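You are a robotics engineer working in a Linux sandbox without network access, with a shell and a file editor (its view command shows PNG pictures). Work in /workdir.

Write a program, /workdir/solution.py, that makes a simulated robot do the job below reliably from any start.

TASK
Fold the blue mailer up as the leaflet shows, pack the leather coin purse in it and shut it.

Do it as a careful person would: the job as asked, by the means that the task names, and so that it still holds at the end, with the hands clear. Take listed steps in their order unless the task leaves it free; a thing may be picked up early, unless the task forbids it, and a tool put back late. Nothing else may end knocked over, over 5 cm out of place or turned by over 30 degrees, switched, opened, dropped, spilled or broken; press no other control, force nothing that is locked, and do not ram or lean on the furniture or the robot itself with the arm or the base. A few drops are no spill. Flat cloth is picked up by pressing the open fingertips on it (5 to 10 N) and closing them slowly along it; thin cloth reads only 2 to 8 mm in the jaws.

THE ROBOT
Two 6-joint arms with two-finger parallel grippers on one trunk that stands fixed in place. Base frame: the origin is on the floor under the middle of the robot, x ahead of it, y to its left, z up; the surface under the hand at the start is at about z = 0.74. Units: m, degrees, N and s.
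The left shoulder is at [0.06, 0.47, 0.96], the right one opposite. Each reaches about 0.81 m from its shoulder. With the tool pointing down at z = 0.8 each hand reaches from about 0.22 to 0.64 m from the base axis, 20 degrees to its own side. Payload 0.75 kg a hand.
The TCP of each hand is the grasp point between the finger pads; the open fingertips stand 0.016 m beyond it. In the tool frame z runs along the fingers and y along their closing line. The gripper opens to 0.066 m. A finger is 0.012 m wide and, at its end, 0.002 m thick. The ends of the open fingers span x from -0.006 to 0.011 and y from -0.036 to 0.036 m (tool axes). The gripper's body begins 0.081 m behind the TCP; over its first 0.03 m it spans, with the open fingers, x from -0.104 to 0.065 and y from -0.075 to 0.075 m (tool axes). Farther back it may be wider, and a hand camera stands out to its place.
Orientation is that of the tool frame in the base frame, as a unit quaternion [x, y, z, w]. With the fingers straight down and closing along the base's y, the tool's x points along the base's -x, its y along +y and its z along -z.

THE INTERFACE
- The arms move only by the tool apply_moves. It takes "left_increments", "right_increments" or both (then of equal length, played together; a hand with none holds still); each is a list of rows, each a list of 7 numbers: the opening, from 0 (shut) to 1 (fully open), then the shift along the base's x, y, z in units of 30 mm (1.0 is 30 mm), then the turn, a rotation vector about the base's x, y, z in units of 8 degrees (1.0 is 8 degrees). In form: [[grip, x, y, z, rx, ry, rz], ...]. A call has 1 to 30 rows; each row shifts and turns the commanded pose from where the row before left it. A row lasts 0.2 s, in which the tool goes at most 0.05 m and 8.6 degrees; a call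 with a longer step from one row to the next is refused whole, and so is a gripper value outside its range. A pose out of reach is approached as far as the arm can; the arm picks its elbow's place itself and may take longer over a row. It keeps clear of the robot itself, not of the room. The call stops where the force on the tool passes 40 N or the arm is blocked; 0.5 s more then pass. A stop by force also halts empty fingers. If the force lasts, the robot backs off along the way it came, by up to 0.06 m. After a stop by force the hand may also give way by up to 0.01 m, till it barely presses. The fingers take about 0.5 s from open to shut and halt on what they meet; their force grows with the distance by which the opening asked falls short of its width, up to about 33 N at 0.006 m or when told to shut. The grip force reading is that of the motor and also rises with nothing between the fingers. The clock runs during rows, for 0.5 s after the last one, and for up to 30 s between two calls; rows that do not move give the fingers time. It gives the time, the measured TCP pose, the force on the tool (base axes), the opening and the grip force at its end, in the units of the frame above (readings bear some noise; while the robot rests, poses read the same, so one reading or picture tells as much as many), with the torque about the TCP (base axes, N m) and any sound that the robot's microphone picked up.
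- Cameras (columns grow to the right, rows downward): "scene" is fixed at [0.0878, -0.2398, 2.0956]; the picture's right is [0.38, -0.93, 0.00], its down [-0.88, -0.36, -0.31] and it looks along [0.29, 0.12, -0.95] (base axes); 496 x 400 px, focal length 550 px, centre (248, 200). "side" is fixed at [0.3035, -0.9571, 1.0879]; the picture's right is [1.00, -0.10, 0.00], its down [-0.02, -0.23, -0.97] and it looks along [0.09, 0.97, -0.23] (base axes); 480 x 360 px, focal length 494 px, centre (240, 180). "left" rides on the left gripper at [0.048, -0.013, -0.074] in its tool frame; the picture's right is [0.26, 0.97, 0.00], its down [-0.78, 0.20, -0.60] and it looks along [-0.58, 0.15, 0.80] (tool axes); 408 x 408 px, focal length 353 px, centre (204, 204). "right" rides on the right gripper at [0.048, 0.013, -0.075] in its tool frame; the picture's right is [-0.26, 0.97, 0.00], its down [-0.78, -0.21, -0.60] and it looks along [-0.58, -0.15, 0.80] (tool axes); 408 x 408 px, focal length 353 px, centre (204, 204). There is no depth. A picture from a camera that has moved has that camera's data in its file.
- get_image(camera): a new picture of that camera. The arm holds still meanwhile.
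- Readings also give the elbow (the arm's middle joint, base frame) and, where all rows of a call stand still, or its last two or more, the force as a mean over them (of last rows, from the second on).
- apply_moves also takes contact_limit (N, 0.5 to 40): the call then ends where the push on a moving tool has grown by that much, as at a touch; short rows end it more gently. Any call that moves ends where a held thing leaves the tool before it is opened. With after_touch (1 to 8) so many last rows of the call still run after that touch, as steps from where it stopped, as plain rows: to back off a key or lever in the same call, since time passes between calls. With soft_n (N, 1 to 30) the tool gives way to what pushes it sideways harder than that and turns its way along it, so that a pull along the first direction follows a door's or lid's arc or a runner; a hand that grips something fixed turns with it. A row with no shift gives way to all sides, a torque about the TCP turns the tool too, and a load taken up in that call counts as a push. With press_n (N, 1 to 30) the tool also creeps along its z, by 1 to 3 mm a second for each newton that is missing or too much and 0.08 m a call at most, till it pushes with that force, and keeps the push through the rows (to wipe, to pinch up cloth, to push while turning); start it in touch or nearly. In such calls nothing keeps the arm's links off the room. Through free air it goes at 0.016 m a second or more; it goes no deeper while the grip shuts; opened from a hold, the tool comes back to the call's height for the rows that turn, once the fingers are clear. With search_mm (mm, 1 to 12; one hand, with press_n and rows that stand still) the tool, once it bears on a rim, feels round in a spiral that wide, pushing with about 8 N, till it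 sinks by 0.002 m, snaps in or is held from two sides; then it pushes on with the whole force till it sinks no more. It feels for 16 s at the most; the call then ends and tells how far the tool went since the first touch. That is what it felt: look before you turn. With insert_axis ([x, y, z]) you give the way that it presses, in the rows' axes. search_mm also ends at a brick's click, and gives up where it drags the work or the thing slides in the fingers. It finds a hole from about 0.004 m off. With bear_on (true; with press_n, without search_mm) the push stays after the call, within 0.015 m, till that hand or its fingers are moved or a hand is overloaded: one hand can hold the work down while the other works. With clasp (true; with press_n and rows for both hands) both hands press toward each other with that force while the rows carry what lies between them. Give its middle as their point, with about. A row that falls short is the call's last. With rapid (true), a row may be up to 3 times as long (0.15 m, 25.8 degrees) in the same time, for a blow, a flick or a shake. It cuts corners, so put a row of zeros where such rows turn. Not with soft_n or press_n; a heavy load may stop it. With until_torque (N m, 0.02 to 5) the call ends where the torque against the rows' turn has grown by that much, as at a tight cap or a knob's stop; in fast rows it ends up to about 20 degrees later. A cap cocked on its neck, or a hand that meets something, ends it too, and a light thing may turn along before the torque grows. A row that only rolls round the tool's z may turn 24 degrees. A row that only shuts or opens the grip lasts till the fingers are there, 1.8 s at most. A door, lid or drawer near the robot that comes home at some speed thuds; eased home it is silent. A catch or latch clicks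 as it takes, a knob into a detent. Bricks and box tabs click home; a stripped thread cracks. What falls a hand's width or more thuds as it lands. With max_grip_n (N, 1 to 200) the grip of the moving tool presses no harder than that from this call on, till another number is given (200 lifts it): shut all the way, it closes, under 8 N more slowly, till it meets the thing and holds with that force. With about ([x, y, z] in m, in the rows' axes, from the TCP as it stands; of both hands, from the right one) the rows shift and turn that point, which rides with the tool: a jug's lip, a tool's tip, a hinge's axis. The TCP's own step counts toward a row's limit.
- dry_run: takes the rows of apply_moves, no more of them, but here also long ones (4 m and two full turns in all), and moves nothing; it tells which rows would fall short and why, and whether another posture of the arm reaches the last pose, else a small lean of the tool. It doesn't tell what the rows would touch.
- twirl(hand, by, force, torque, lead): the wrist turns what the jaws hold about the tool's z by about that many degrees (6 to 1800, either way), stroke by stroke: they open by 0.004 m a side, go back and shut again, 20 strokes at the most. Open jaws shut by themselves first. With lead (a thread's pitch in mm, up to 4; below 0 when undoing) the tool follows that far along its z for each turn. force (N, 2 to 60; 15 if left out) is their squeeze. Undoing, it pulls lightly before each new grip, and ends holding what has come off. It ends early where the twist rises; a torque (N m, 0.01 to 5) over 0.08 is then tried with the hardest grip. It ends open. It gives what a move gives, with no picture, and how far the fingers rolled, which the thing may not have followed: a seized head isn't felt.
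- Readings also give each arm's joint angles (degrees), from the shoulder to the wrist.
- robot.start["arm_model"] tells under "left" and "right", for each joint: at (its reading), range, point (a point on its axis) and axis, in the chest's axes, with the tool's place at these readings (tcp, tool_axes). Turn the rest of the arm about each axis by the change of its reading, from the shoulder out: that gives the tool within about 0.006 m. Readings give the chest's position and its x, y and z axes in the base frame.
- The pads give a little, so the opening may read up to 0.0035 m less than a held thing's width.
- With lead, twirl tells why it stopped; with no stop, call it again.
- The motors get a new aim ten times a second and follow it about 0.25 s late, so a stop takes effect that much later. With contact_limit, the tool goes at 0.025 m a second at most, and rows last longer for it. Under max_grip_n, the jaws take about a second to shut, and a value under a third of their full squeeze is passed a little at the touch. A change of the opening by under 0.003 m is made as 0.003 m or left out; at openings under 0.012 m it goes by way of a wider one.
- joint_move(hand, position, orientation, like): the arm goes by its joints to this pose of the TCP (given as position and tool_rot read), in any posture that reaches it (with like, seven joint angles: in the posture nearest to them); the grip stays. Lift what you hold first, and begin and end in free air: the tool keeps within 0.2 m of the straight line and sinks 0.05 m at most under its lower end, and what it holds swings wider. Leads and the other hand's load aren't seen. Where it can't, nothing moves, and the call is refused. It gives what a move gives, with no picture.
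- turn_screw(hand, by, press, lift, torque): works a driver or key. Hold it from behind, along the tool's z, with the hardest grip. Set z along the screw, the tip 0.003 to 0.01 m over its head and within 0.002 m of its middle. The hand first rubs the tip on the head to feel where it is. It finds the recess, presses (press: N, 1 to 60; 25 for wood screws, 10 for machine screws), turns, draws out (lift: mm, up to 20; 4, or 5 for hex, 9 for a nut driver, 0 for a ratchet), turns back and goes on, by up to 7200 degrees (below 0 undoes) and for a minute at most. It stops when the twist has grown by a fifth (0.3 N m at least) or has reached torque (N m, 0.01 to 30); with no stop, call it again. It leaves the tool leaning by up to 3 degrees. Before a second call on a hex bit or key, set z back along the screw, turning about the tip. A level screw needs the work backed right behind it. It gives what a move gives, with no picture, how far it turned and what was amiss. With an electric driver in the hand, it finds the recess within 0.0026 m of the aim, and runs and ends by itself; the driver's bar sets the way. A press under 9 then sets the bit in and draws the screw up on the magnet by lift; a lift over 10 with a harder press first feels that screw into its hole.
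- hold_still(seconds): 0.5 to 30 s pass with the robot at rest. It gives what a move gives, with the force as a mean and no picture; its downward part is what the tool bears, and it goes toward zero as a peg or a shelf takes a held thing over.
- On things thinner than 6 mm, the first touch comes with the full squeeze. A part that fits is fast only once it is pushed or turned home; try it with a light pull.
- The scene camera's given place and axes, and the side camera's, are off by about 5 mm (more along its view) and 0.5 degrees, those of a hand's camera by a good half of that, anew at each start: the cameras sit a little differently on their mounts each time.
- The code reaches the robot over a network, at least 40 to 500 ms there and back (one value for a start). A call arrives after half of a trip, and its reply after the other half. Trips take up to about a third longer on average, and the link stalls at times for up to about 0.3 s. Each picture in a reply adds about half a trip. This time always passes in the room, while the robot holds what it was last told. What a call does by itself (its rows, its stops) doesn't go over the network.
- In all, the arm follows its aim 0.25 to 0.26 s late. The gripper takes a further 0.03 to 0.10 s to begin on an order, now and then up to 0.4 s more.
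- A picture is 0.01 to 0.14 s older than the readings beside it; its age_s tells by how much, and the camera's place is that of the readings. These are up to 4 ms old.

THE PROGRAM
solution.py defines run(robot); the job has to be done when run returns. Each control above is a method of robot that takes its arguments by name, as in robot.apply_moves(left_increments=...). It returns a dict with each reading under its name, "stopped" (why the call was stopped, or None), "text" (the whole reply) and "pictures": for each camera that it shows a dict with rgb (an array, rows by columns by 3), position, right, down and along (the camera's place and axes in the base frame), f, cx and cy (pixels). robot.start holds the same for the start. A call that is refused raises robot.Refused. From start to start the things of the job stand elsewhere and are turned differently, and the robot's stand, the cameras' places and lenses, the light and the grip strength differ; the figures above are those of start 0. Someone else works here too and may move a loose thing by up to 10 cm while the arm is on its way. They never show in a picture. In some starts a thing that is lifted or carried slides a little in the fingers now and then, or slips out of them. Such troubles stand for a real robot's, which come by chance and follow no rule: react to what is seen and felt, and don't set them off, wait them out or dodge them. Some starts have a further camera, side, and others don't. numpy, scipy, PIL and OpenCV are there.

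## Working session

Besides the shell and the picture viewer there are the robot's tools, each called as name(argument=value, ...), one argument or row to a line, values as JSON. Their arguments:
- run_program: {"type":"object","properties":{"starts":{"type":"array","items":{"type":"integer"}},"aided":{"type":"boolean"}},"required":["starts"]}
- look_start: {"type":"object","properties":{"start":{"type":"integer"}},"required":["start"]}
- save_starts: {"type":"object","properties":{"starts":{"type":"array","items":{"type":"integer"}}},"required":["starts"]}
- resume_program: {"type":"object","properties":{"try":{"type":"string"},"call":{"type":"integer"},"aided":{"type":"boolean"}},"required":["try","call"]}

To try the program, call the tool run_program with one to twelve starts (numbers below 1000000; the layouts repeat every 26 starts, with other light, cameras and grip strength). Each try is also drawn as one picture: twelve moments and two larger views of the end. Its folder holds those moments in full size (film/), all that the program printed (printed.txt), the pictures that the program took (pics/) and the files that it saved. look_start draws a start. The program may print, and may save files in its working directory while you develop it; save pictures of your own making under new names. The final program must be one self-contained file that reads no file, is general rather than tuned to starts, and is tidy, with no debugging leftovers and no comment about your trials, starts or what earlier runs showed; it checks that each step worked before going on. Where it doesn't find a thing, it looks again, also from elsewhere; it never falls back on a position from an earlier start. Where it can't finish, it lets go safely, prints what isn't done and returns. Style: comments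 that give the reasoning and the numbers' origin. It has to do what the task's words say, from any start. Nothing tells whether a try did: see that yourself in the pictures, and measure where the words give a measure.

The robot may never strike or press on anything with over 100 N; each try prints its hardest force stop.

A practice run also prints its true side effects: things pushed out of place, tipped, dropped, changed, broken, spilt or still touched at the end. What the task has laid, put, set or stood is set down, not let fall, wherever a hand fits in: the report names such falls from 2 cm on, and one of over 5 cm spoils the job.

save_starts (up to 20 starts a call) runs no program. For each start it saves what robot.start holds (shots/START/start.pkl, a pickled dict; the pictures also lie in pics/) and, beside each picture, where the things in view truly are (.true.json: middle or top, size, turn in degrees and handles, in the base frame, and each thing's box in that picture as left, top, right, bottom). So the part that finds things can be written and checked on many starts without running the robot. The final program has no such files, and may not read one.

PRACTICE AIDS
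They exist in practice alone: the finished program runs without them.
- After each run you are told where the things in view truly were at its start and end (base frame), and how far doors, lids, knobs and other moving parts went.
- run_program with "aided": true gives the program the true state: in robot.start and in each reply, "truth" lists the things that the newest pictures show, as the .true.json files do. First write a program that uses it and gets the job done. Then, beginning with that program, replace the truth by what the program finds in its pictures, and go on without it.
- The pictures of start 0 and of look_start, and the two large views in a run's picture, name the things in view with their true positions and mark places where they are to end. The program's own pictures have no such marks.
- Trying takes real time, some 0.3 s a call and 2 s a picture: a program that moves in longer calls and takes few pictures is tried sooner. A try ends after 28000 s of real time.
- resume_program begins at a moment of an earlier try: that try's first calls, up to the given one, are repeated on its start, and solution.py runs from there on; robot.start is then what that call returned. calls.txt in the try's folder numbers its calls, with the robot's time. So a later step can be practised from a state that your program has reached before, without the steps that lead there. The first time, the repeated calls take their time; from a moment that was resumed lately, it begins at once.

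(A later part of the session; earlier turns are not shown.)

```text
truly, at the start (base frame, m): blue mailer middle [0.384, 0.115, 0.741], turned -116.0 degrees; leather coin purse middle [0.515, -0.164, 0.752], turned 33.0 degrees; blue mailer inside top [0.387, 0.113, 0.742], turned -116.0 degrees; blue mailer right back ear middle [0.403, -0.013, 0.741], turned to 0.0 degrees (shut 90.0, open 0.0); blue mailer right lid wing middle [0.477, -0.036, 0.741], turned to 0.0 degrees (shut 90.0, open 0.0); blue mailer right inner wall middle [0.312, -0.032, 0.741], turned to 0.0 degrees (shut 90.0, open 0.0); blue mailer right wall top middle [0.323, -0.009, 0.741], turned to 0.0 degrees (shut 90.0, open 0.0); blue mailer right outer wall middle [0.335, 0.015, 0.741], turned to -0.0 degrees (shut 90.0, open 0.0); blue mailer lid middle [0.517, 0.049, 0.741], turned to -0.0 degrees (shut 90.0, open 0.0); blue mailer back wall middle [0.451, 0.082, 0.741], turned to -0.0 degrees (shut 90.0, open 0.0); blue mailer left front ear middle [0.364, 0.242, 0.741], turned to -0.0 degrees (shut 90.0, open 0.0); blue mailer right front ear middle [0.271, 0.051, 0.741], turned to -0.0 degrees (shut 90.0, open 0.0); blue mailer left outer wall middle [0.432, 0.214, 0.741], turned to -0.0 degrees (shut 90.0, open 0.0); blue mailer front wall middle [0.317, 0.147, 0.741], turned to 0.0 degrees (shut 90.0, open 0.0); blue mailer left wall top middle [0.444, 0.238, 0.741], turned to -0.0 degrees (shut 90.0, open 0.0); blue mailer tuck flap middle [0.58, 0.018, 0.741], turned to -0.0 degrees (shut 90.0, open 0.0)
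truly, at the end (base frame, m): blue mailer middle [0.417, -0.003, 0.741], turned -90.0 degrees; leather coin purse middle [0.421, -0.004, 0.754], turned 90.0 degrees; blue mailer inside top [0.421, -0.003, 0.742], turned -90.0 degrees; blue mailer right wall top middle [0.417, -0.087, 0.789], turned to 86.2 degrees (shut 90.0, open 0.0); blue mailer left wall top middle [0.418, 0.082, 0.789], turned to 86.6 degrees (shut 90.0, open 0.0); blue mailer right front ear middle [0.387, -0.087, 0.764], turned to 89.4 degrees (shut 90.0, open 0.0); blue mailer left front ear middle [0.388, 0.082, 0.764], turned to 89.4 degrees (shut 90.0, open 0.0); blue mailer right outer wall middle [0.417, -0.09, 0.765], turned to 89.4 degrees (shut 90.0, open 0.0); blue mailer left outer wall middle [0.418, 0.085, 0.765], turned to 89.4 degrees (shut 90.0, open 0.0); blue mailer right inner wall middle [0.417, -0.084, 0.766], turned to 92.9 degrees (shut 90.0, open 0.0); blue mailer right lid wing middle [0.416, -0.08, 0.769], turned to 88.7 degrees (shut 90.0, open 0.0); blue mailer left inner wall middle [0.418, 0.079, 0.766], turned to 92.6 degrees (shut 90.0, open 0.0); blue mailer left lid wing middle [0.417, 0.073, 0.77], turned to 96.7 degrees (shut 90.0, open 0.0); blue mailer right back ear middle [0.445, -0.087, 0.763], turned to 89.4 degrees (shut 90.0, open 0.0); blue mailer left back ear middle [0.446, 0.082, 0.763], turned to 89.4 degrees (shut 90.0, open 0.0); blue mailer lid middle [0.417, -0.003, 0.787], turned to 91.2 degrees (shut 90.0, open 0.0)
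truly, parts that move: blue mailer right back ear turns from 90 (shut) to 0 (open) degrees: 0 at the start, -12.3 to 146.5 on the way, 89.4 at the end; blue mailer right lid wing turns from 90 (shut) to 0 (open) degrees: 0 at the start, -13.8 to 161.7 on the way, 88.7 at the end; blue mailer right inner wall turns from 90 (shut) to 0 (open) degrees: 0 at the start, 0 to 107.7 on the way, 92.9 at the end; blue mailer right wall top turns from 90 (shut) to 0 (open) degrees: 0 at the start, -0.1 to 101.3 on the way, 86.2 at the end; blue mailer right outer wall turns from 90 (shut) to 0 (open) degrees: -0 at the start, -0.1 to 90.5 on the way, 89.4 at the end; blue mailer lid turns from 90 (shut) to 0 (open) degrees: -0 at the start, -57.1 to 91.2 on the way, 91.2 at the end; blue mailer back wall turns from 90 (shut) to 0 (open) degrees: -0 at the start, -0 to 91.6 on the way, 90 at the end; blue mailer left front ear turns from 90 (shut) to 0 (open) degrees: -0 at the start, -18.6 to 148.2 on the way, 89.4 at the end
The mailer is folded, packed and shut.

start 2613: the program ran to its end; ended at 1110 s after 505 calls; force stops 0; side effects: none; picture: runs/073_start2613/film.png
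truly, at the start (base frame, m): blue mailer middle [0.418, 0.1, 0.741], turned -73.0 degrees; leather coin purse middle [0.492, -0.118, 0.752], turned 21.0 degrees; blue mailer inside top [0.422, 0.101, 0.742], turned -73.0 degrees; blue mailer left front ear middle [0.316, 0.18, 0.741], turned to -0.0 degrees (shut 90.0, open 0.0); blue mailer left outer wall middle [0.385, 0.206, 0.741], turned to -0.0 degrees (shut 90.0, open 0.0); blue mailer left wall top middle [0.377, 0.231, 0.741], turned to -0.0 degrees (shut 90.0, open 0.0); blue mailer front wall middle [0.346, 0.078, 0.741], turned to 0.0 degrees (shut 90.0, open 0.0); blue mailer left inner wall middle [0.37, 0.256, 0.741], turned to 0.0 degrees (shut 90.0, open 0.0); blue mailer left back ear middle [0.457, 0.223, 0.741], turned to 0.0 degrees (shut 90.0, open 0.0); blue mailer right front ear middle [0.379, -0.023, 0.741], turned to -0.0 degrees (shut 90.0, open 0.0); blue mailer back wall middle [0.49, 0.122, 0.741], turned to -0.0 degrees (shut 90.0, open 0.0); blue mailer right wall top middle [0.458, -0.032, 0.741], turned to -0.0 degrees (shut 90.0, open 0.0); blue mailer right inner wall middle [0.466, -0.057, 0.741], turned to 0.0 degrees (shut 90.0, open 0.0); blue mailer right outer wall middle [0.45, -0.006, 0.741], turned to -0.0 degrees (shut 90.0, open 0.0); blue mailer left lid wing middle [0.534, 0.234, 0.741], turned to 0.0 degrees (shut 90.0, open 0.0); blue mailer lid middle [0.56, 0.143, 0.741], turned to -0.0 degrees (shut 90.0, open 0.0)
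truly, at the end (base frame, m): blue mailer middle [0.423, -0.004, 0.741], turned -86.0 degrees; leather coin purse middle [0.425, -0.002, 0.754], turned 93.0 degrees; blue mailer inside top [0.427, -0.003, 0.742], turned -86.0 degrees; blue mailer left wall top middle [0.417, 0.081, 0.789], turned to 85.0 degrees (shut 90.0, open 0.0); blue mailer left front ear middle [0.387, 0.078, 0.764], turned to 89.4 degrees (shut 90.0, open 0.0); blue mailer right wall top middle [0.429, -0.088, 0.789], turned to 85.0 degrees (shut 90.0, open 0.0); blue mailer left outer wall middle [0.417, 0.083, 0.765], turned to 89.4 degrees (shut 90.0, open 0.0); blue mailer left inner wall middle [0.417, 0.077, 0.766], turned to 94.1 degrees (shut 90.0, open 0.0); blue mailer right front ear middle [0.399, -0.09, 0.764], turned to 89.4 degrees (shut 90.0, open 0.0); blue mailer left lid wing middle [0.417, 0.072, 0.77], turned to 94.6 degrees (shut 90.0, open 0.0); blue mailer right outer wall middle [0.429, -0.091, 0.765], turned to 89.4 degrees (shut 90.0, open 0.0); blue mailer left back ear middle [0.445, 0.083, 0.763], turned to 89.4 degrees (shut 90.0, open 0.0); blue mailer right inner wall middle [0.428, -0.085, 0.766], turned to 94.1 degrees (shut 90.0, open 0.0); blue mailer right lid wing middle [0.427, -0.079, 0.77], turned to 94.4 degrees (shut 90.0, open 0.0); blue mailer right back ear middle [0.457, -0.086, 0.763], turned to 89.4 degrees (shut 90.0, open 0.0); blue mailer lid middle [0.423, -0.004, 0.787], turned to 91.1 degrees (shut 90.0, open 0.0)
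truly, parts that move: blue mailer left front ear turns from 90 (shut) to 0 (open) degrees: -0 at the start, -11.1 to 147.1 on the way, 89.4 at the end; blue mailer left outer wall turns from 90 (shut) to 0 (open) degrees: -0 at the start, -0 to 90.5 on the way, 89.4 at the end; blue mailer left wall top turns from 90 (shut) to 0 (open) degrees: -0 at the start, -0.5 to 98.5 on the way, 85 at the end; blue mailer front wall turns from 90 (shut) to 0 (open) degrees: 0 at the start, 0 to 143.6 on the way, 89.2 at the end; blue mailer left inner wall turns from 90 (shut) to 0 (open) degrees: 0 at the start, -0.4 to 110.1 on the way, 94.1 at the end; blue mailer left back ear turns from 90 (shut) to 0 (open) degrees: 0 at the start, -11.7 to 146.7 on the way, 89.4 at the end; blue mailer right front ear turns from 90 (shut) to 0 (open) degrees: -0 at the start, -11.1 to 144.7 on the way, 89.4 at the end; blue mailer back wall turns from 90 (shut) to 0 (open) degrees: -0 at the start, -0 to 91.6 on the way, 89.6 at the end
The mailer is folded, packed and shut.

start 2615: the program ran to its end; ended at 1077 s after 501 calls; force stops 0; side effects: none; picture: runs/073_start2615/film.png
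truly, at the start (base frame, m): blue mailer middle [0.32, -0.02, 0.741], turned -35.0 degrees; leather coin purse middle [0.449, -0.276, 0.752], turned 31.0 degrees; blue mailer inside top [0.323, -0.016, 0.742], turned -35.0 degrees; blue mailer right front ear middle [0.364, -0.141, 0.741], turned to -0.0 degrees (shut 90.0, open 0.0); blue mailer right inner wall middle [0.454, -0.114, 0.741], turned to 0.0 degrees (shut 90.0, open 0.0); blue mailer left back ear middle [0.276, 0.102, 0.741], turned to 0.0 degrees (shut 90.0, open 0.0); blue mailer right wall top middle [0.433, -0.099, 0.741], turned to -0.0 degrees (shut 90.0, open 0.0); blue mailer left outer wall middle [0.23, 0.045, 0.741], turned to -0.0 degrees (shut 90.0, open 0.0); blue mailer left wall top middle [0.208, 0.06, 0.741], turned to 0.0 degrees (shut 90.0, open 0.0); blue mailer back wall middle [0.364, 0.042, 0.741], turned to -0.0 degrees (shut 90.0, open 0.0); blue mailer left inner wall middle [0.187, 0.075, 0.741], turned to 0.0 degrees (shut 90.0, open 0.0); blue mailer right outer wall middle [0.411, -0.084, 0.741], turned to -0.0 degrees (shut 90.0, open 0.0); blue mailer left lid wing middle [0.33, 0.158, 0.741], turned to 0.0 degrees (shut 90.0, open 0.0); blue mailer left front ear middle [0.191, -0.018, 0.741], turned to -0.0 degrees (shut 90.0, open 0.0); blue mailer lid middle [0.406, 0.102, 0.741], turned to -0.0 degrees (shut 90.0, open 0.0); blue mailer front wall middle [0.277, -0.081, 0.741], turned to 0.0 degrees (shut 90.0, open 0.0)
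truly, at the end (base frame, m): blue mailer middle [0.402, 0.004, 0.741], turned -89.0 degrees; leather coin purse middle [0.405, 0.012, 0.754], turned 90.0 degrees; blue mailer inside top [0.406, 0.004, 0.742], turned -89.0 degrees; blue mailer left wall top middle [0.401, 0.089, 0.789], turned to 83.6 degrees (shut 90.0, open 0.0); blue mailer right wall top middle [0.404, -0.08, 0.789], turned to 94.3 degrees (shut 90.0, open 0.0); blue mailer left front ear middle [0.371, 0.088, 0.764], turned to 89.4 degrees (shut 90.0, open 0.0); blue mailer right front ear middle [0.375, -0.081, 0.764], turned to 89.4 degrees (shut 90.0, open 0.0); blue mailer left outer wall middle [0.401, 0.091, 0.765], turned to 89.4 degrees (shut 90.0, open 0.0); blue mailer left inner wall middle [0.401, 0.085, 0.766], turned to 95.4 degrees (shut 90.0, open 0.0); blue mailer right outer wall middle [0.404, -0.083, 0.765], turned to 89.4 degrees (shut 90.0, open 0.0); blue mailer left lid wing middle [0.4, 0.08, 0.77], turned to 95.0 degrees (shut 90.0, open 0.0); blue mailer right inner wall middle [0.404, -0.077, 0.765], turned to 84.8 degrees (shut 90.0, open 0.0); blue mailer right lid wing middle [0.404, -0.072, 0.77], turned to 94.3 degrees (shut 90.0, open 0.0); blue mailer left back ear middle [0.43, 0.089, 0.763], turned to 89.4 degrees (shut 90.0, open 0.0); blue mailer right back ear middle [0.433, -0.08, 0.763], turned to 89.4 degrees (shut 90.0, open 0.0); blue mailer lid middle [0.403, 0.004, 0.787], turned to 91.4 degrees (shut 90.0, open 0.0)
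truly, parts that move: blue mailer right front ear turns from 90 (shut) to 0 (open) degrees: -0 at the start, -12.2 to 141.8 on the way, 89.4 at the end; blue mailer right inner wall turns from 90 (shut) to 0 (open) degrees: 0 at the start, 0 to 110 on the way, 84.8 at the end; blue mailer left back ear turns from 90 (shut) to 0 (open) degrees: 0 at the start, -11.1 to 149 on the way, 89.4 at the end; blue mailer right wall top turns from 90 (shut) to 0 (open) degrees: -0 at the start, -0.1 to 101.3 on the way, 94.3 at the end; blue mailer left outer wall turns from 90 (shut) to 0 (open) degrees: -0 at the start, -0 to 90.5 on the way, 89.4 at the end; blue mailer left wall top turns from 90 (shut) to 0 (open) degrees: 0 at the start, -0.1 to 100.7 on the way, 83.6 at the end; blue mailer back wall turns from 90 (shut) to 0 (open) degrees: -0 at the start, -0 to 91.6 on the way, 89.6 at the end; blue mailer left inner wall turns from 90 (shut) to 0 (open) degrees: 0 at the start, -1.5 to 110.4 on the way, 95.4 at the end
The mailer is folded, packed and shut.

start 2617: the program ran to its end; ended at 1102 s after 498 calls; force stops 0; side effects: none; picture: runs/073_start2617/film.png
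truly, at the start (base frame, m): blue mailer middle [0.351, 0.014, 0.741], turned -87.0 degrees; leather coin purse middle [0.529, -0.206, 0.752], turned -82.0 degrees; blue mailer inside top [0.355, 0.014, 0.742], turned -87.0 degrees; blue mailer right inner wall middle [0.36, -0.149, 0.741], turned to 0.0 degrees (shut 90.0, open 0.0); blue mailer right wall top middle [0.358, -0.124, 0.741], turned to 0.0 degrees (shut 90.0, open 0.0); blue mailer left outer wall middle [0.345, 0.125, 0.741], turned to -0.0 degrees (shut 90.0, open 0.0); blue mailer left wall top middle [0.343, 0.151, 0.741], turned to 0.0 degrees (shut 90.0, open 0.0); blue mailer right back ear middle [0.43, -0.088, 0.741], turned to 0.0 degrees (shut 90.0, open 0.0); blue mailer left inner wall middle [0.342, 0.177, 0.741], turned to 0.0 degrees (shut 90.0, open 0.0); blue mailer right outer wall middle [0.357, -0.097, 0.741], turned to -0.0 degrees (shut 90.0, open 0.0); blue mailer left front ear middle [0.272, 0.116, 0.741], turned to -0.0 degrees (shut 90.0, open 0.0); blue mailer left back ear middle [0.418, 0.124, 0.741], turned to 0.0 degrees (shut 90.0, open 0.0); blue mailer right lid wing middle [0.506, -0.072, 0.741], turned to 0.0 degrees (shut 90.0, open 0.0); blue mailer front wall middle [0.276, 0.01, 0.741], turned to -0.0 degrees (shut 90.0, open 0.0); blue mailer right front ear middle [0.283, -0.096, 0.741], turned to -0.0 degrees (shut 90.0, open 0.0); blue mailer back wall middle [0.426, 0.018, 0.741], turned to -0.0 degrees (shut 90.0, open 0.0)
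truly, at the end (base frame, m): blue mailer middle [0.402, -0.004, 0.741], turned -91.0 degrees; leather coin purse middle [0.405, 0.001, 0.754], turned -90.0 degrees; blue mailer inside top [0.406, -0.004, 0.742], turned -91.0 degrees; blue mailer right wall top middle [0.401, -0.088, 0.789], turned to 95.0 degrees (shut 90.0, open 0.0); blue mailer left wall top middle [0.403, 0.081, 0.789], turned to 83.1 degrees (shut 90.0, open 0.0); blue mailer right front ear middle [0.371, -0.088, 0.764], turned to 89.4 degrees (shut 90.0, open 0.0); blue mailer left front ear middle [0.374, 0.081, 0.764], turned to 89.4 degrees (shut 90.0, open 0.0); blue mailer right outer wall middle [0.401, -0.091, 0.765], turned to 89.4 degrees (shut 90.0, open 0.0); blue mailer left outer wall middle [0.403, 0.083, 0.765], turned to 89.4 degrees (shut 90.0, open 0.0); blue mailer right inner wall middle [0.401, -0.085, 0.765], turned to 84.1 degrees (shut 90.0, open 0.0); blue mailer left inner wall middle [0.403, 0.077, 0.766], turned to 95.9 degrees (shut 90.0, open 0.0); blue mailer right lid wing middle [0.4, -0.08, 0.77], turned to 93.9 degrees (shut 90.0, open 0.0); blue mailer left lid wing middle [0.403, 0.072, 0.77], turned to 94.6 degrees (shut 90.0, open 0.0); blue mailer right back ear middle [0.43, -0.089, 0.763], turned to 89.4 degrees (shut 90.0, open 0.0); blue mailer left back ear middle [0.432, 0.08, 0.763], turned to 89.4 degrees (shut 90.0, open 0.0); blue mailer lid middle [0.402, -0.004, 0.787], turned to 91.3 degrees (shut 90.0, open 0.0)
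truly, parts that move: blue mailer right inner wall turns from 90 (shut) to 0 (open) degrees: 0 at the start, 0 to 109.6 on the way, 84.1 at the end; blue mailer right wall top turns from 90 (shut) to 0 (open) degrees: 0 at the start, -0.1 to 101.1 on the way, 95 at the end; blue mailer left outer wall turns from 90 (shut) to 0 (open) degrees: -0 at the start, -0 to 90.6 on the way, 89.4 at the end; blue mailer left wall top turns from 90 (shut) to 0 (open) degrees: 0 at the start, -0.7 to 98.2 on the way, 83.1 at the end; blue mailer right back ear turns from 90 (shut) to 0 (open) degrees: 0 at the start, -12 to 155.3 on the way, 89.4 at the end; blue mailer left inner wall turns from 90 (shut) to 0 (open) degrees: 0 at the start, -0.6 to 109.9 on the way, 95.9 at the end; blue mailer right outer wall turns from 90 (shut) to 0 (open) degrees: -0 at the start, -0.1 to 90.7 on the way, 89.4 at the end; blue mailer left front ear turns from 90 (shut) to 0 (open) degrees: -0 at the start, -9.6 to 145.2 on the way, 89.4 at the end
The mailer is folded, packed and shut.

start 2618: the program ran to its end; ended at 1211 s after 511 calls; force stops 0; side effects: none; picture: runs/073_start2618/film.png
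truly, at the start (base frame, m): blue mailer middle [0.368, 0.188, 0.741], turned -119.0 degrees; leather coin purse middle [0.51, -0.087, 0.752], turned -119.0 degrees; blue mailer inside top [0.372, 0.186, 0.742], turned -119.0 degrees; blue mailer left wall top middle [0.435, 0.309, 0.741], turned to -0.0 degrees (shut 90.0, open 0.0); blue mailer left inner wall middle [0.447, 0.331, 0.741], turned to 0.0 degrees (shut 90.0, open 0.0); blue mailer left front ear middle [0.355, 0.316, 0.741], turned to -0.0 degrees (shut 90.0, open 0.0); blue mailer left outer wall middle [0.422, 0.285, 0.741], turned to -0.0 degrees (shut 90.0, open 0.0); blue mailer right inner wall middle [0.29, 0.045, 0.741], turned to 0.0 degrees (shut 90.0, open 0.0); blue mailer left back ear middle [0.484, 0.246, 0.741], turned to 0.0 degrees (shut 90.0, open 0.0); blue mailer right wall top middle [0.302, 0.067, 0.741], turned to -0.0 degrees (shut 90.0, open 0.0); blue mailer right outer wall middle [0.315, 0.091, 0.741], turned to -0.0 degrees (shut 90.0, open 0.0); blue mailer right back ear middle [0.382, 0.06, 0.741], turned to 0.0 degrees (shut 90.0, open 0.0); blue mailer front wall middle [0.303, 0.224, 0.741], turned to 0.0 degrees (shut 90.0, open 0.0); blue mailer right front ear middle [0.253, 0.13, 0.741], turned to -0.0 degrees (shut 90.0, open 0.0); blue mailer back wall middle [0.434, 0.152, 0.741], turned to -0.0 degrees (shut 90.0, open 0.0); blue mailer right lid wing middle [0.455, 0.033, 0.741], turned to 0.0 degrees (shut 90.0, open 0.0)
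truly, at the end (base frame, m): blue mailer middle [0.402, 0.007, 0.741], turned -84.0 degrees; leather coin purse middle [0.404, 0.002, 0.754], turned -85.0 degrees; blue mailer inside top [0.406, 0.007, 0.742], turned -84.0 degrees; blue mailer left wall top middle [0.393, 0.091, 0.789], turned to 90.3 degrees (shut 90.0, open 0.0); blue mailer right wall top middle [0.41, -0.077, 0.789], turned to 90.0 degrees (shut 90.0, open 0.0); blue mailer left front ear middle [0.364, 0.088, 0.764], turned to 89.4 degrees (shut 90.0, open 0.0); blue mailer left outer wall middle [0.393, 0.094, 0.765], turned to 89.4 degrees (shut 90.0, open 0.0); blue mailer left inner wall middle [0.394, 0.088, 0.766], turned to 88.8 degrees (shut 90.0, open 0.0); blue mailer left lid wing middle [0.394, 0.082, 0.77], turned to 94.5 degrees (shut 90.0, open 0.0); blue mailer right outer wall middle [0.41, -0.08, 0.765], turned to 89.4 degrees (shut 90.0, open 0.0); blue mailer left back ear middle [0.422, 0.094, 0.763], turned to 89.4 degrees (shut 90.0, open 0.0); blue mailer right inner wall middle [0.41, -0.074, 0.766], turned to 89.1 degrees (shut 90.0, open 0.0); blue mailer right lid wing middle [0.409, -0.068, 0.77], turned to 95.1 degrees (shut 90.0, open 0.0); blue mailer right back ear middle [0.439, -0.074, 0.763], turned to 89.4 degrees (shut 90.0, open 0.0); blue mailer lid middle [0.402, 0.007, 0.787], turned to 91.3 degrees (shut 90.0, open 0.0); blue mailer front wall middle [0.35, 0.002, 0.765], turned to 89.4 degrees (shut 90.0, open 0.0)
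truly, parts that move: blue mailer left wall top turns from 90 (shut) to 0 (open) degrees: -0 at the start, -0.1 to 100.2 on the way, 90.3 at the end; blue mailer left inner wall turns from 90 (shut) to 0 (open) degrees: 0 at the start, -0.9 to 110.1 on the way, 88.8 at the end; blue mailer left front ear turns from 90 (shut) to 0 (open) degrees: -0 at the start, -10.3 to 147.9 on the way, 89.4 at the end; blue mailer left outer wall turns from 90 (shut) to 0 (open) degrees: -0 at the start, -0 to 90.5 on the way, 89.4 at the end; blue mailer right inner wall turns from 90 (shut) to 0 (open) degrees: 0 at the start, 0 to 109.9 on the way, 89.1 at the end; blue mailer left back ear turns from 90 (shut) to 0 (open) degrees: 0 at the start, -8.3 to 150.6 on the way, 89.4 at the end; blue mailer right wall top turns from 90 (shut) to 0 (open) degrees: -0 at the start, -0.1 to 101.2 on the way, 90 at the end; blue mailer right outer wall turns from 90 (shut) to 0 (open) degrees: -0 at the start, -0.1 to 90.8 on the way, 89.4 at the end
The mailer is folded, packed and shut.

start 2620: the program ran to its end; ended at 1045 s after 487 calls; force stops 0; side effects: none; picture: runs/073_start2620/film.png
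truly, at the start (base frame, m): blue mailer middle [0.383, 0.063, 0.741], turned -94.0 degrees; leather coin purse middle [0.456, -0.198, 0.752], turned 50.0 degrees; blue mailer inside top [0.387, 0.063, 0.742], turned -94.0 degrees; blue mailer right inner wall middle [0.371, -0.1, 0.741], turned to 0.0 degrees (shut 90.0, open 0.0); blue mailer right wall top middle [0.372, -0.074, 0.741], turned to 0.0 degrees (shut 90.0, open 0.0); blue mailer right outer wall middle [0.375, -0.047, 0.741], turned to -0.0 degrees (shut 90.0, open 0.0); blue mailer right back ear middle [0.448, -0.048, 0.741], turned to 0.0 degrees (shut 90.0, open 0.0); blue mailer right front ear middle [0.302, -0.037, 0.741], turned to -0.0 degrees (shut 90.0, open 0.0); blue mailer left front ear middle [0.318, 0.175, 0.741], turned to -0.0 degrees (shut 90.0, open 0.0); blue mailer right lid wing middle [0.526, -0.042, 0.741], turned to 0.0 degrees (shut 90.0, open 0.0); blue mailer left outer wall middle [0.391, 0.174, 0.741], turned to -0.0 degrees (shut 90.0, open 0.0); blue mailer left wall top middle [0.394, 0.201, 0.741], turned to -0.0 degrees (shut 90.0, open 0.0); blue mailer front wall middle [0.309, 0.069, 0.741], turned to 0.0 degrees (shut 90.0, open 0.0); blue mailer left inner wall middle [0.395, 0.226, 0.741], turned to 0.0 degrees (shut 90.0, open 0.0); blue mailer left back ear middle [0.464, 0.164, 0.741], turned to 0.0 degrees (shut 90.0, open 0.0); blue mailer back wall middle [0.458, 0.058, 0.741], turned to -0.0 degrees (shut 90.0, open 0.0)
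truly, at the end (base frame, m): blue mailer middle [0.417, -0.003, 0.741], turned -87.0 degrees; leather coin purse middle [0.419, -0.005, 0.754], turned 92.0 degrees; blue mailer inside top [0.421, -0.003, 0.742], turned -87.0 degrees; blue mailer left wall top middle [0.412, 0.081, 0.789], turned to 90.4 degrees (shut 90.0, open 0.0); blue mailer right wall top middle [0.422, -0.087, 0.789], turned to 84.5 degrees (shut 90.0, open 0.0); blue mailer left front ear middle [0.383, 0.08, 0.764], turned to 89.4 degrees (shut 90.0, open 0.0); blue mailer left outer wall middle [0.412, 0.084, 0.765], turned to 89.4 degrees (shut 90.0, open 0.0); blue mailer right front ear middle [0.392, -0.089, 0.764], turned to 89.4 degrees (shut 90.0, open 0.0); blue mailer left inner wall middle [0.412, 0.078, 0.766], turned to 88.7 degrees (shut 90.0, open 0.0); blue mailer left lid wing middle [0.412, 0.073, 0.769], turned to 93.8 degrees (shut 90.0, open 0.0); blue mailer right outer wall middle [0.422, -0.09, 0.765], turned to 89.4 degrees (shut 90.0, open 0.0); blue mailer right inner wall middle [0.422, -0.084, 0.766], turned to 94.6 degrees (shut 90.0, open 0.0); blue mailer right lid wing middle [0.421, -0.08, 0.769], turned to 88.7 degrees (shut 90.0, open 0.0); blue mailer left back ear middle [0.441, 0.083, 0.763], turned to 89.4 degrees (shut 90.0, open 0.0); blue mailer right back ear middle [0.451, -0.086, 0.763], turned to 89.4 degrees (shut 90.0, open 0.0); blue mailer lid middle [0.417, -0.003, 0.787], turned to 91.4 degrees (shut 90.0, open 0.0)
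truly, parts that move: blue mailer right inner wall turns from 90 (shut) to 0 (open) degrees: 0 at the start, 0 to 108.3 on the way, 94.6 at the end; blue mailer right wall top turns from 90 (shut) to 0 (open) degrees: 0 at the start, -0.1 to 101.3 on the way, 84.5 at the end; blue mailer right outer wall turns from 90 (shut) to 0 (open) degrees: -0 at the start, -0.1 to 90.5 on the way, 89.4 at the end; blue mailer right back ear turns from 90 (shut) to 0 (open) degrees: 0 at the start, -12.2 to 149.1 on the way, 89.4 at the end; blue mailer right front ear turns from 90 (shut) to 0 (open) degrees: -0 at the start, -13.5 to 148 on the way, 89.4 at the end; blue mailer left front ear turns from 90 (shut) to 0 (open) degrees: -0 at the start, -13.5 to 147.8 on the way, 89.4 at the end; blue mailer right lid wing turns from 90 (shut) to 0 (open) degrees: 0 at the start, -15.5 to 158 on the way, 88.7 at the end; blue mailer left outer wall turns from 90 (shut) to 0 (open) degrees: -0 at the start, -0 to 90.6 on the way, 89.4 at the end
The mailer is folded, packed and shut.

start 2621: the program ran to its end; ended at 943 s after 426 calls; force stops 1, the hardest at 40 N; side effects: none; picture: runs/073_start2621/film.png
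truly, at the start (base frame, m): blue mailer middle [0.407, 0.065, 0.741], turned -110.0 degrees; leather coin purse middle [0.43, -0.26, 0.752], turned -58.0 degrees; blue mailer inside top [0.411, 0.064, 0.742], turned -110.0 degrees; blue mailer right inner wall middle [0.351, -0.089, 0.741], turned to 0.0 degrees (shut 90.0, open 0.0); blue mailer right wall top middle [0.36, -0.064, 0.741], turned to -0.0 degrees (shut 90.0, open 0.0); blue mailer right outer wall middle [0.369, -0.039, 0.741], turned to -0.0 degrees (shut 90.0, open 0.0); blue mailer front wall middle [0.337, 0.091, 0.741], turned to 0.0 degrees (shut 90.0, open 0.0); blue mailer right front ear middle [0.302, -0.01, 0.741], turned to -0.0 degrees (shut 90.0, open 0.0); blue mailer right back ear middle [0.44, -0.06, 0.741], turned to 0.0 degrees (shut 90.0, open 0.0); blue mailer left front ear middle [0.374, 0.19, 0.741], turned to -0.0 degrees (shut 90.0, open 0.0); blue mailer right lid wing middle [0.516, -0.074, 0.741], turned to 0.0 degrees (shut 90.0, open 0.0); blue mailer left outer wall middle [0.444, 0.17, 0.741], turned to -0.0 degrees (shut 90.0, open 0.0); blue mailer left wall top middle [0.453, 0.195, 0.741], turned to -0.0 degrees (shut 90.0, open 0.0); blue mailer back wall middle [0.477, 0.04, 0.741], turned to -0.0 degrees (shut 90.0, open 0.0); blue mailer left inner wall middle [0.462, 0.219, 0.741], turned to 0.0 degrees (shut 90.0, open 0.0); blue mailer left back ear middle [0.512, 0.14, 0.741], turned to 0.0 degrees (shut 90.0, open 0.0)
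truly, at the end (base frame, m): blue mailer middle [0.422, -0.251, 0.741], turned -146.0 degrees; leather coin purse middle [0.504, -0.339, 0.752], turned -88.0 degrees; blue mailer inside top [0.424, -0.254, 0.742], turned -146.0 degrees; blue mailer right lid wing middle [0.374, -0.348, 0.84], turned to -1.4 degrees (shut 90.0, open 0.0); blue mailer left front ear middle [0.476, -0.18, 0.764], turned to 89.4 degrees (shut 90.0, open 0.0); blue mailer front wall middle [0.394, -0.208, 0.765], turned to 89.6 degrees (shut 90.0, open 0.0); blue mailer left wall top middle [0.493, -0.204, 0.789], turned to 94.7 degrees (shut 90.0, open 0.0); blue mailer tuck flap middle [0.453, -0.298, 0.909], turned to 0.6 degrees (shut 90.0, open 0.0); blue mailer left outer wall middle [0.495, -0.203, 0.765], turned to 89.4 degrees (shut 90.0, open 0.0); blue mailer left inner wall middle [0.49, -0.206, 0.765], turned to 84.4 degrees (shut 90.0, open 0.0); blue mailer lid middle [0.452, -0.296, 0.839], turned to -0.9 degrees (shut 90.0, open 0.0); blue mailer right back ear middle [0.368, -0.323, 0.764], turned to 88.3 degrees (shut 90.0, open 0.0); blue mailer right wall top middle [0.326, -0.315, 0.781], turned to 58.1 degrees (shut 90.0, open 0.0); blue mailer right inner wall middle [0.344, -0.303, 0.793], turned to 47.9 degrees (shut 90.0, open 0.0); blue mailer left lid wing middle [0.531, -0.244, 0.84], turned to -0.6 degrees (shut 90.0, open 0.0); blue mailer left back ear middle [0.509, -0.229, 0.764], turned to 89.4 degrees (shut 90.0, open 0.0)
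truly, parts that move: blue mailer right inner wall turns from 90 (shut) to 0 (open) degrees: 0 at the start, 0 to 85.7 on the way, 47.9 at the end; blue mailer right wall top turns from 90 (shut) to 0 (open) degrees: -0 at the start, -0.1 to 101.4 on the way, 58.1 at the end; blue mailer right outer wall turns from 90 (shut) to 0 (open) degrees: -0 at the start, -0.1 to 90.8 on the way, 50.9 at the end; blue mailer front wall turns from 90 (shut) to 0 (open) degrees: 0 at the start, 0 to 144.2 on the way, 89.6 at the end; blue mailer right front ear turns from 90 (shut) to 0 (open) degrees: -0 at the start, -12.4 to 147.8 on the way, 87.8 at the end; blue mailer right back ear turns from 90 (shut) to 0 (open) degrees: 0 at the start, -9.6 to 154.5 on the way, 88.3 at the end; blue mailer left front ear turns from 90 (shut) to 0 (open) degrees: -0 at the start, -12.4 to 153.3 on the way, 89.4 at the end; blue mailer right lid wing turns from 90 (shut) to 0 (open) degrees: 0 at the start, -2.6 to 0.2 on the way, -1.4 at the end
While getting the right wall rolled and locked: the move was stopped in row 2 (right hand): the force on the tool passed its limit at 40 N (the readings are from after the stop); the commanded pose is now the measured one
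While getting the right wall rolled and locked: the move was stopped in row 14 (right hand): the arm was blocked (hand on something outside); the commanded pose is now the measured one
While getting the right wall rolled and locked: the right fingers did not shut on the card
While getting the right wall rolled and locked: the right fingers did not shut on the card
While getting the right wall rolled and locked: the left hand could not reach
Stopped: 6 attempts did not get the right wall rolled and locked. Not done: the right wall rolled and locked; the tuck flap folded; the right wing folded; the left wing folded; the lid wide open; the purse packed; the lid shut.
```

```bash
cd /workdir; ls; ls runs | tail -20; ls runs/073_start2621; cat runs/073_start2621/printed.txt | tail -30
```

```text
__pycache__
an1.py
an2.py
an3.py
an4.py
an5.py
bak
cal0.py
d1.py
des.py
dry.py
e1.py
e10.py
e11.py
e12.py
e13.py
e14.py
e15.py
e16.py
e17.py
e18.py
e19.py
e2.py
e20.py
e21.py
e22.py
e23.py
e24.py
e25.py
e26.py
e3.py
e30.py
e4.py
e5.py
e6.py
e7.py
e8.py
e9.py
eq.py
eq2.py
ev.py
final.sh
fit0.py
fr.py
geo0.py
go.sh
gr.py
kin0.py
kp0.py
lf.py
lf2.py
lf3.py
lib0.py
lib1.py
mont.py
mv.py
o.sh
ov.py
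pc.py
pics
rect0.py
runs
sab.py
ser.py
shots
sl.py
sm.py
solution.py
src
start0
t1.py
t10.py
t11.py
t2.py
t3.py
t4.py
t5.py
t6.py
t7.py
t8.py
t9.py
tab.py
tj.py
top.py
tr.py
v
vz.py
069_start16
069_start19
069_start2
069_start22
069_start23
069_start24
069_start25
069_start4
073_start2600
073_start2603
073_start2605
073_start2607
073_start2609
073_start2611
073_start2613
073_start2615
073_start2617
073_start2618
073_start2620
073_start2621
calls.txt
film
film.png
pics
printed.txt
solution.py
While getting the right wall rolled and locked: the move was stopped in row 2 (right hand): the force on the tool passed its limit at 40 N (the readings are from after the stop); the commanded pose is now the measured one
While getting the right wall rolled and locked: the move was stopped in row 14 (right hand): the arm was blocked (hand on something outside); the commanded pose is now the measured one
While getting the right wall rolled and locked: the right fingers did not shut on the card
While getting the right wall rolled and locked: the right fingers did not shut on the card
While getting the right wall rolled and locked: the left hand could not reach
Stopped: 6 attempts did not get the right wall rolled and locked. Not done: the right wall rolled and locked; the tuck flap folded; the right wing folded; the left wing folded; the lid wide open; the purse packed; the lid shut.
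```

View /workdir/runs/073_start2621/film.png

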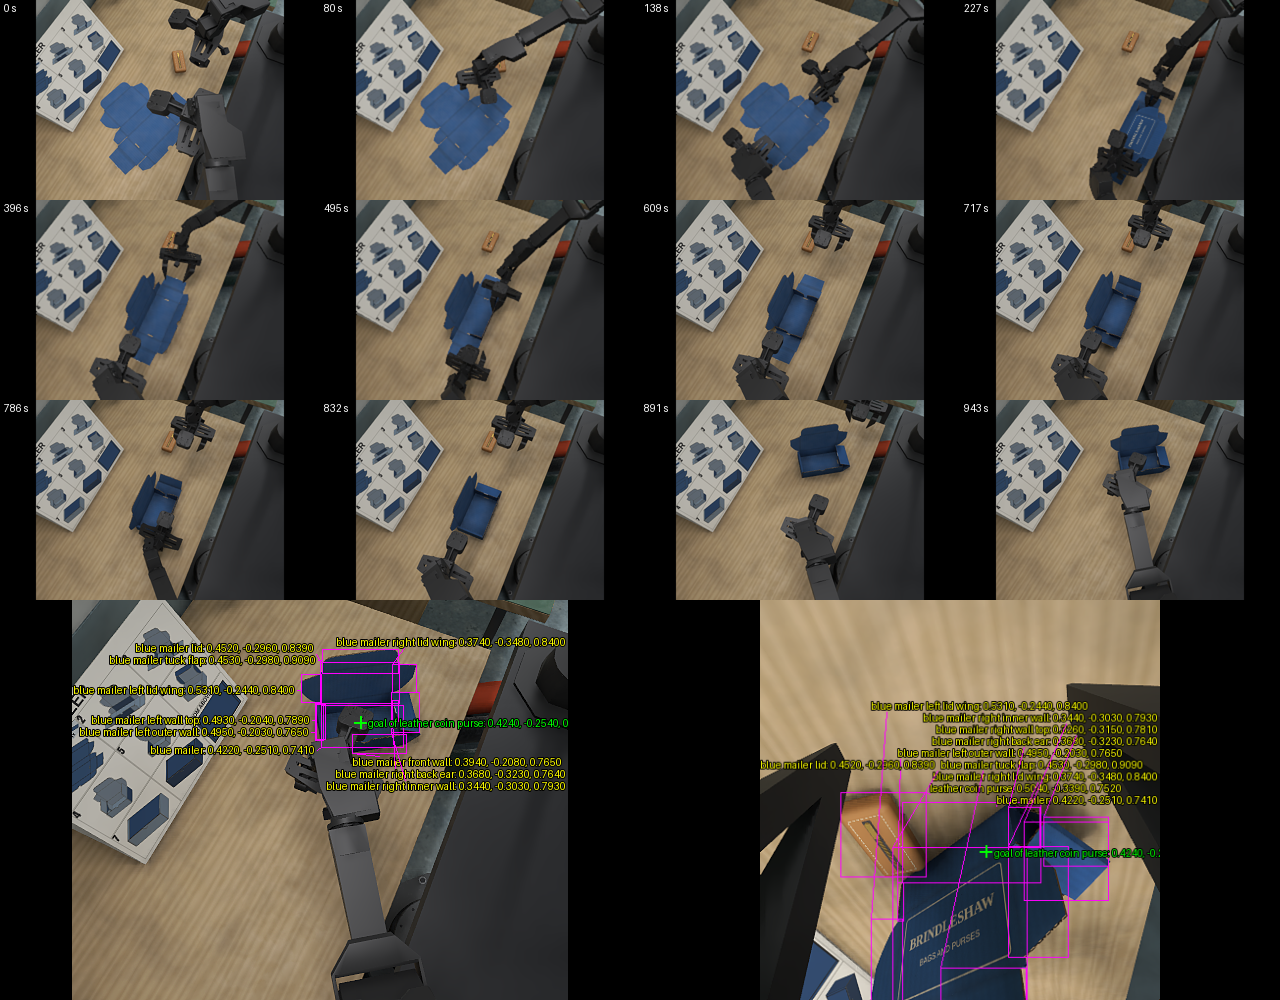

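```bash
cd /workdir; head -3 runs/073_start2621/calls.txt | cut -c1-300; wc -l runs/073_start2621/calls.txt; awk '{print}' runs/073_start2621/calls.txt | tail -75 | cut -c1-200; ls runs/073_start2621/pics | tail -40
```

```text
1 0.9 s joint_move
2 1.8 s joint_move
3 7.1 s apply_moves
426 runs/073_start2621/calls.txt
352 808.1 s apply_moves
353 809.8 s apply_moves
354 811.3 s apply_moves
355 816.1 s apply_moves
356 817.1 s joint_move
357 817.3 s get_image
358 817.5 s get_image
359 823.3 s apply_moves
360 824.7 s apply_moves
361 827.8 s apply_moves
362 828.7 s joint_move
363 828.9 s get_image
364 829.1 s get_image
365 829.4 s get_image
366 831.8 s get_image
367 832.1 s get_image
368 832.3 s get_image
369 837.3 s apply_moves
370 838.8 s apply_moves
371 840.7 s apply_moves
372 841.6 s apply_moves
373 841.7 s get_image
374 842.0 s get_image
375 848.0 s apply_moves
376 851.9 s apply_moves
377 853.0 s apply_moves
378 854.6 s apply_moves
379 855.7 s apply_moves
380 856.9 s apply_moves
381 858.2 s apply_moves
382 860.5 s apply_moves
383 861.8 s apply_moves
384 864.1 s apply_moves
385 868.6 s apply_moves
386 869.5 s joint_move
387 870.4 s joint_move
388 870.6 s get_image
389 870.8 s get_image
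390 871.1 s get_image
391 883.0 s apply_moves
392 884.3 s apply_moves
393 886.6 s apply_moves
394 888.9 s apply_moves
395 889.8 s joint_move
396 890.7 s joint_move
397 890.9 s get_image
398 891.1 s get_image
399 891.4 s get_image
400 900.1 s apply_moves
401 901.6 s apply_moves
402 903.5 s apply_moves
403 904.8 s apply_moves
404 907.1 s apply_moves
405 911.4 s apply_moves
406 912.5 s joint_move
407 913.4 s joint_move
408 913.6 s get_image
409 913.9 s get_image
410 914.1 s get_image
411 922.0 s apply_moves
412 923.5 s apply_moves
413 925.4 s apply_moves
414 926.6 s apply_moves
415 929.1 s apply_moves
416 930.4 s apply_moves
417 932.7 s apply_moves
418 934.3 s apply_moves
419 935.6 s apply_moves
420 937.9 s apply_moves
421 940.7 s apply_moves
422 941.6 s joint_move
423 942.6 s joint_move
424 942.7 s get_image
425 943.0 s get_image
426 943.3 s get_image
400_scene.json
400_scene.png
401_left.json
401_left.png
402_right.json
402_right.png
403_scene.json
403_scene.png
404_left.json
404_left.png
405_right.json
405_right.png
410_scene.json
410_scene.png
411_right.json
411_right.png
425_scene.json
425_scene.png
426_left.json
426_left.png
427_right.json
427_right.png
434_scene.json
434_scene.png
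435_left.json
435_left.png
436_right.json
436_right.png
445_scene.json
445_scene.png
446_left.json
446_left.png
447_right.json
447_right.png
461_scene.json
461_scene.png
462_left.json
462_left.png
463_right.json
463_right.png
```

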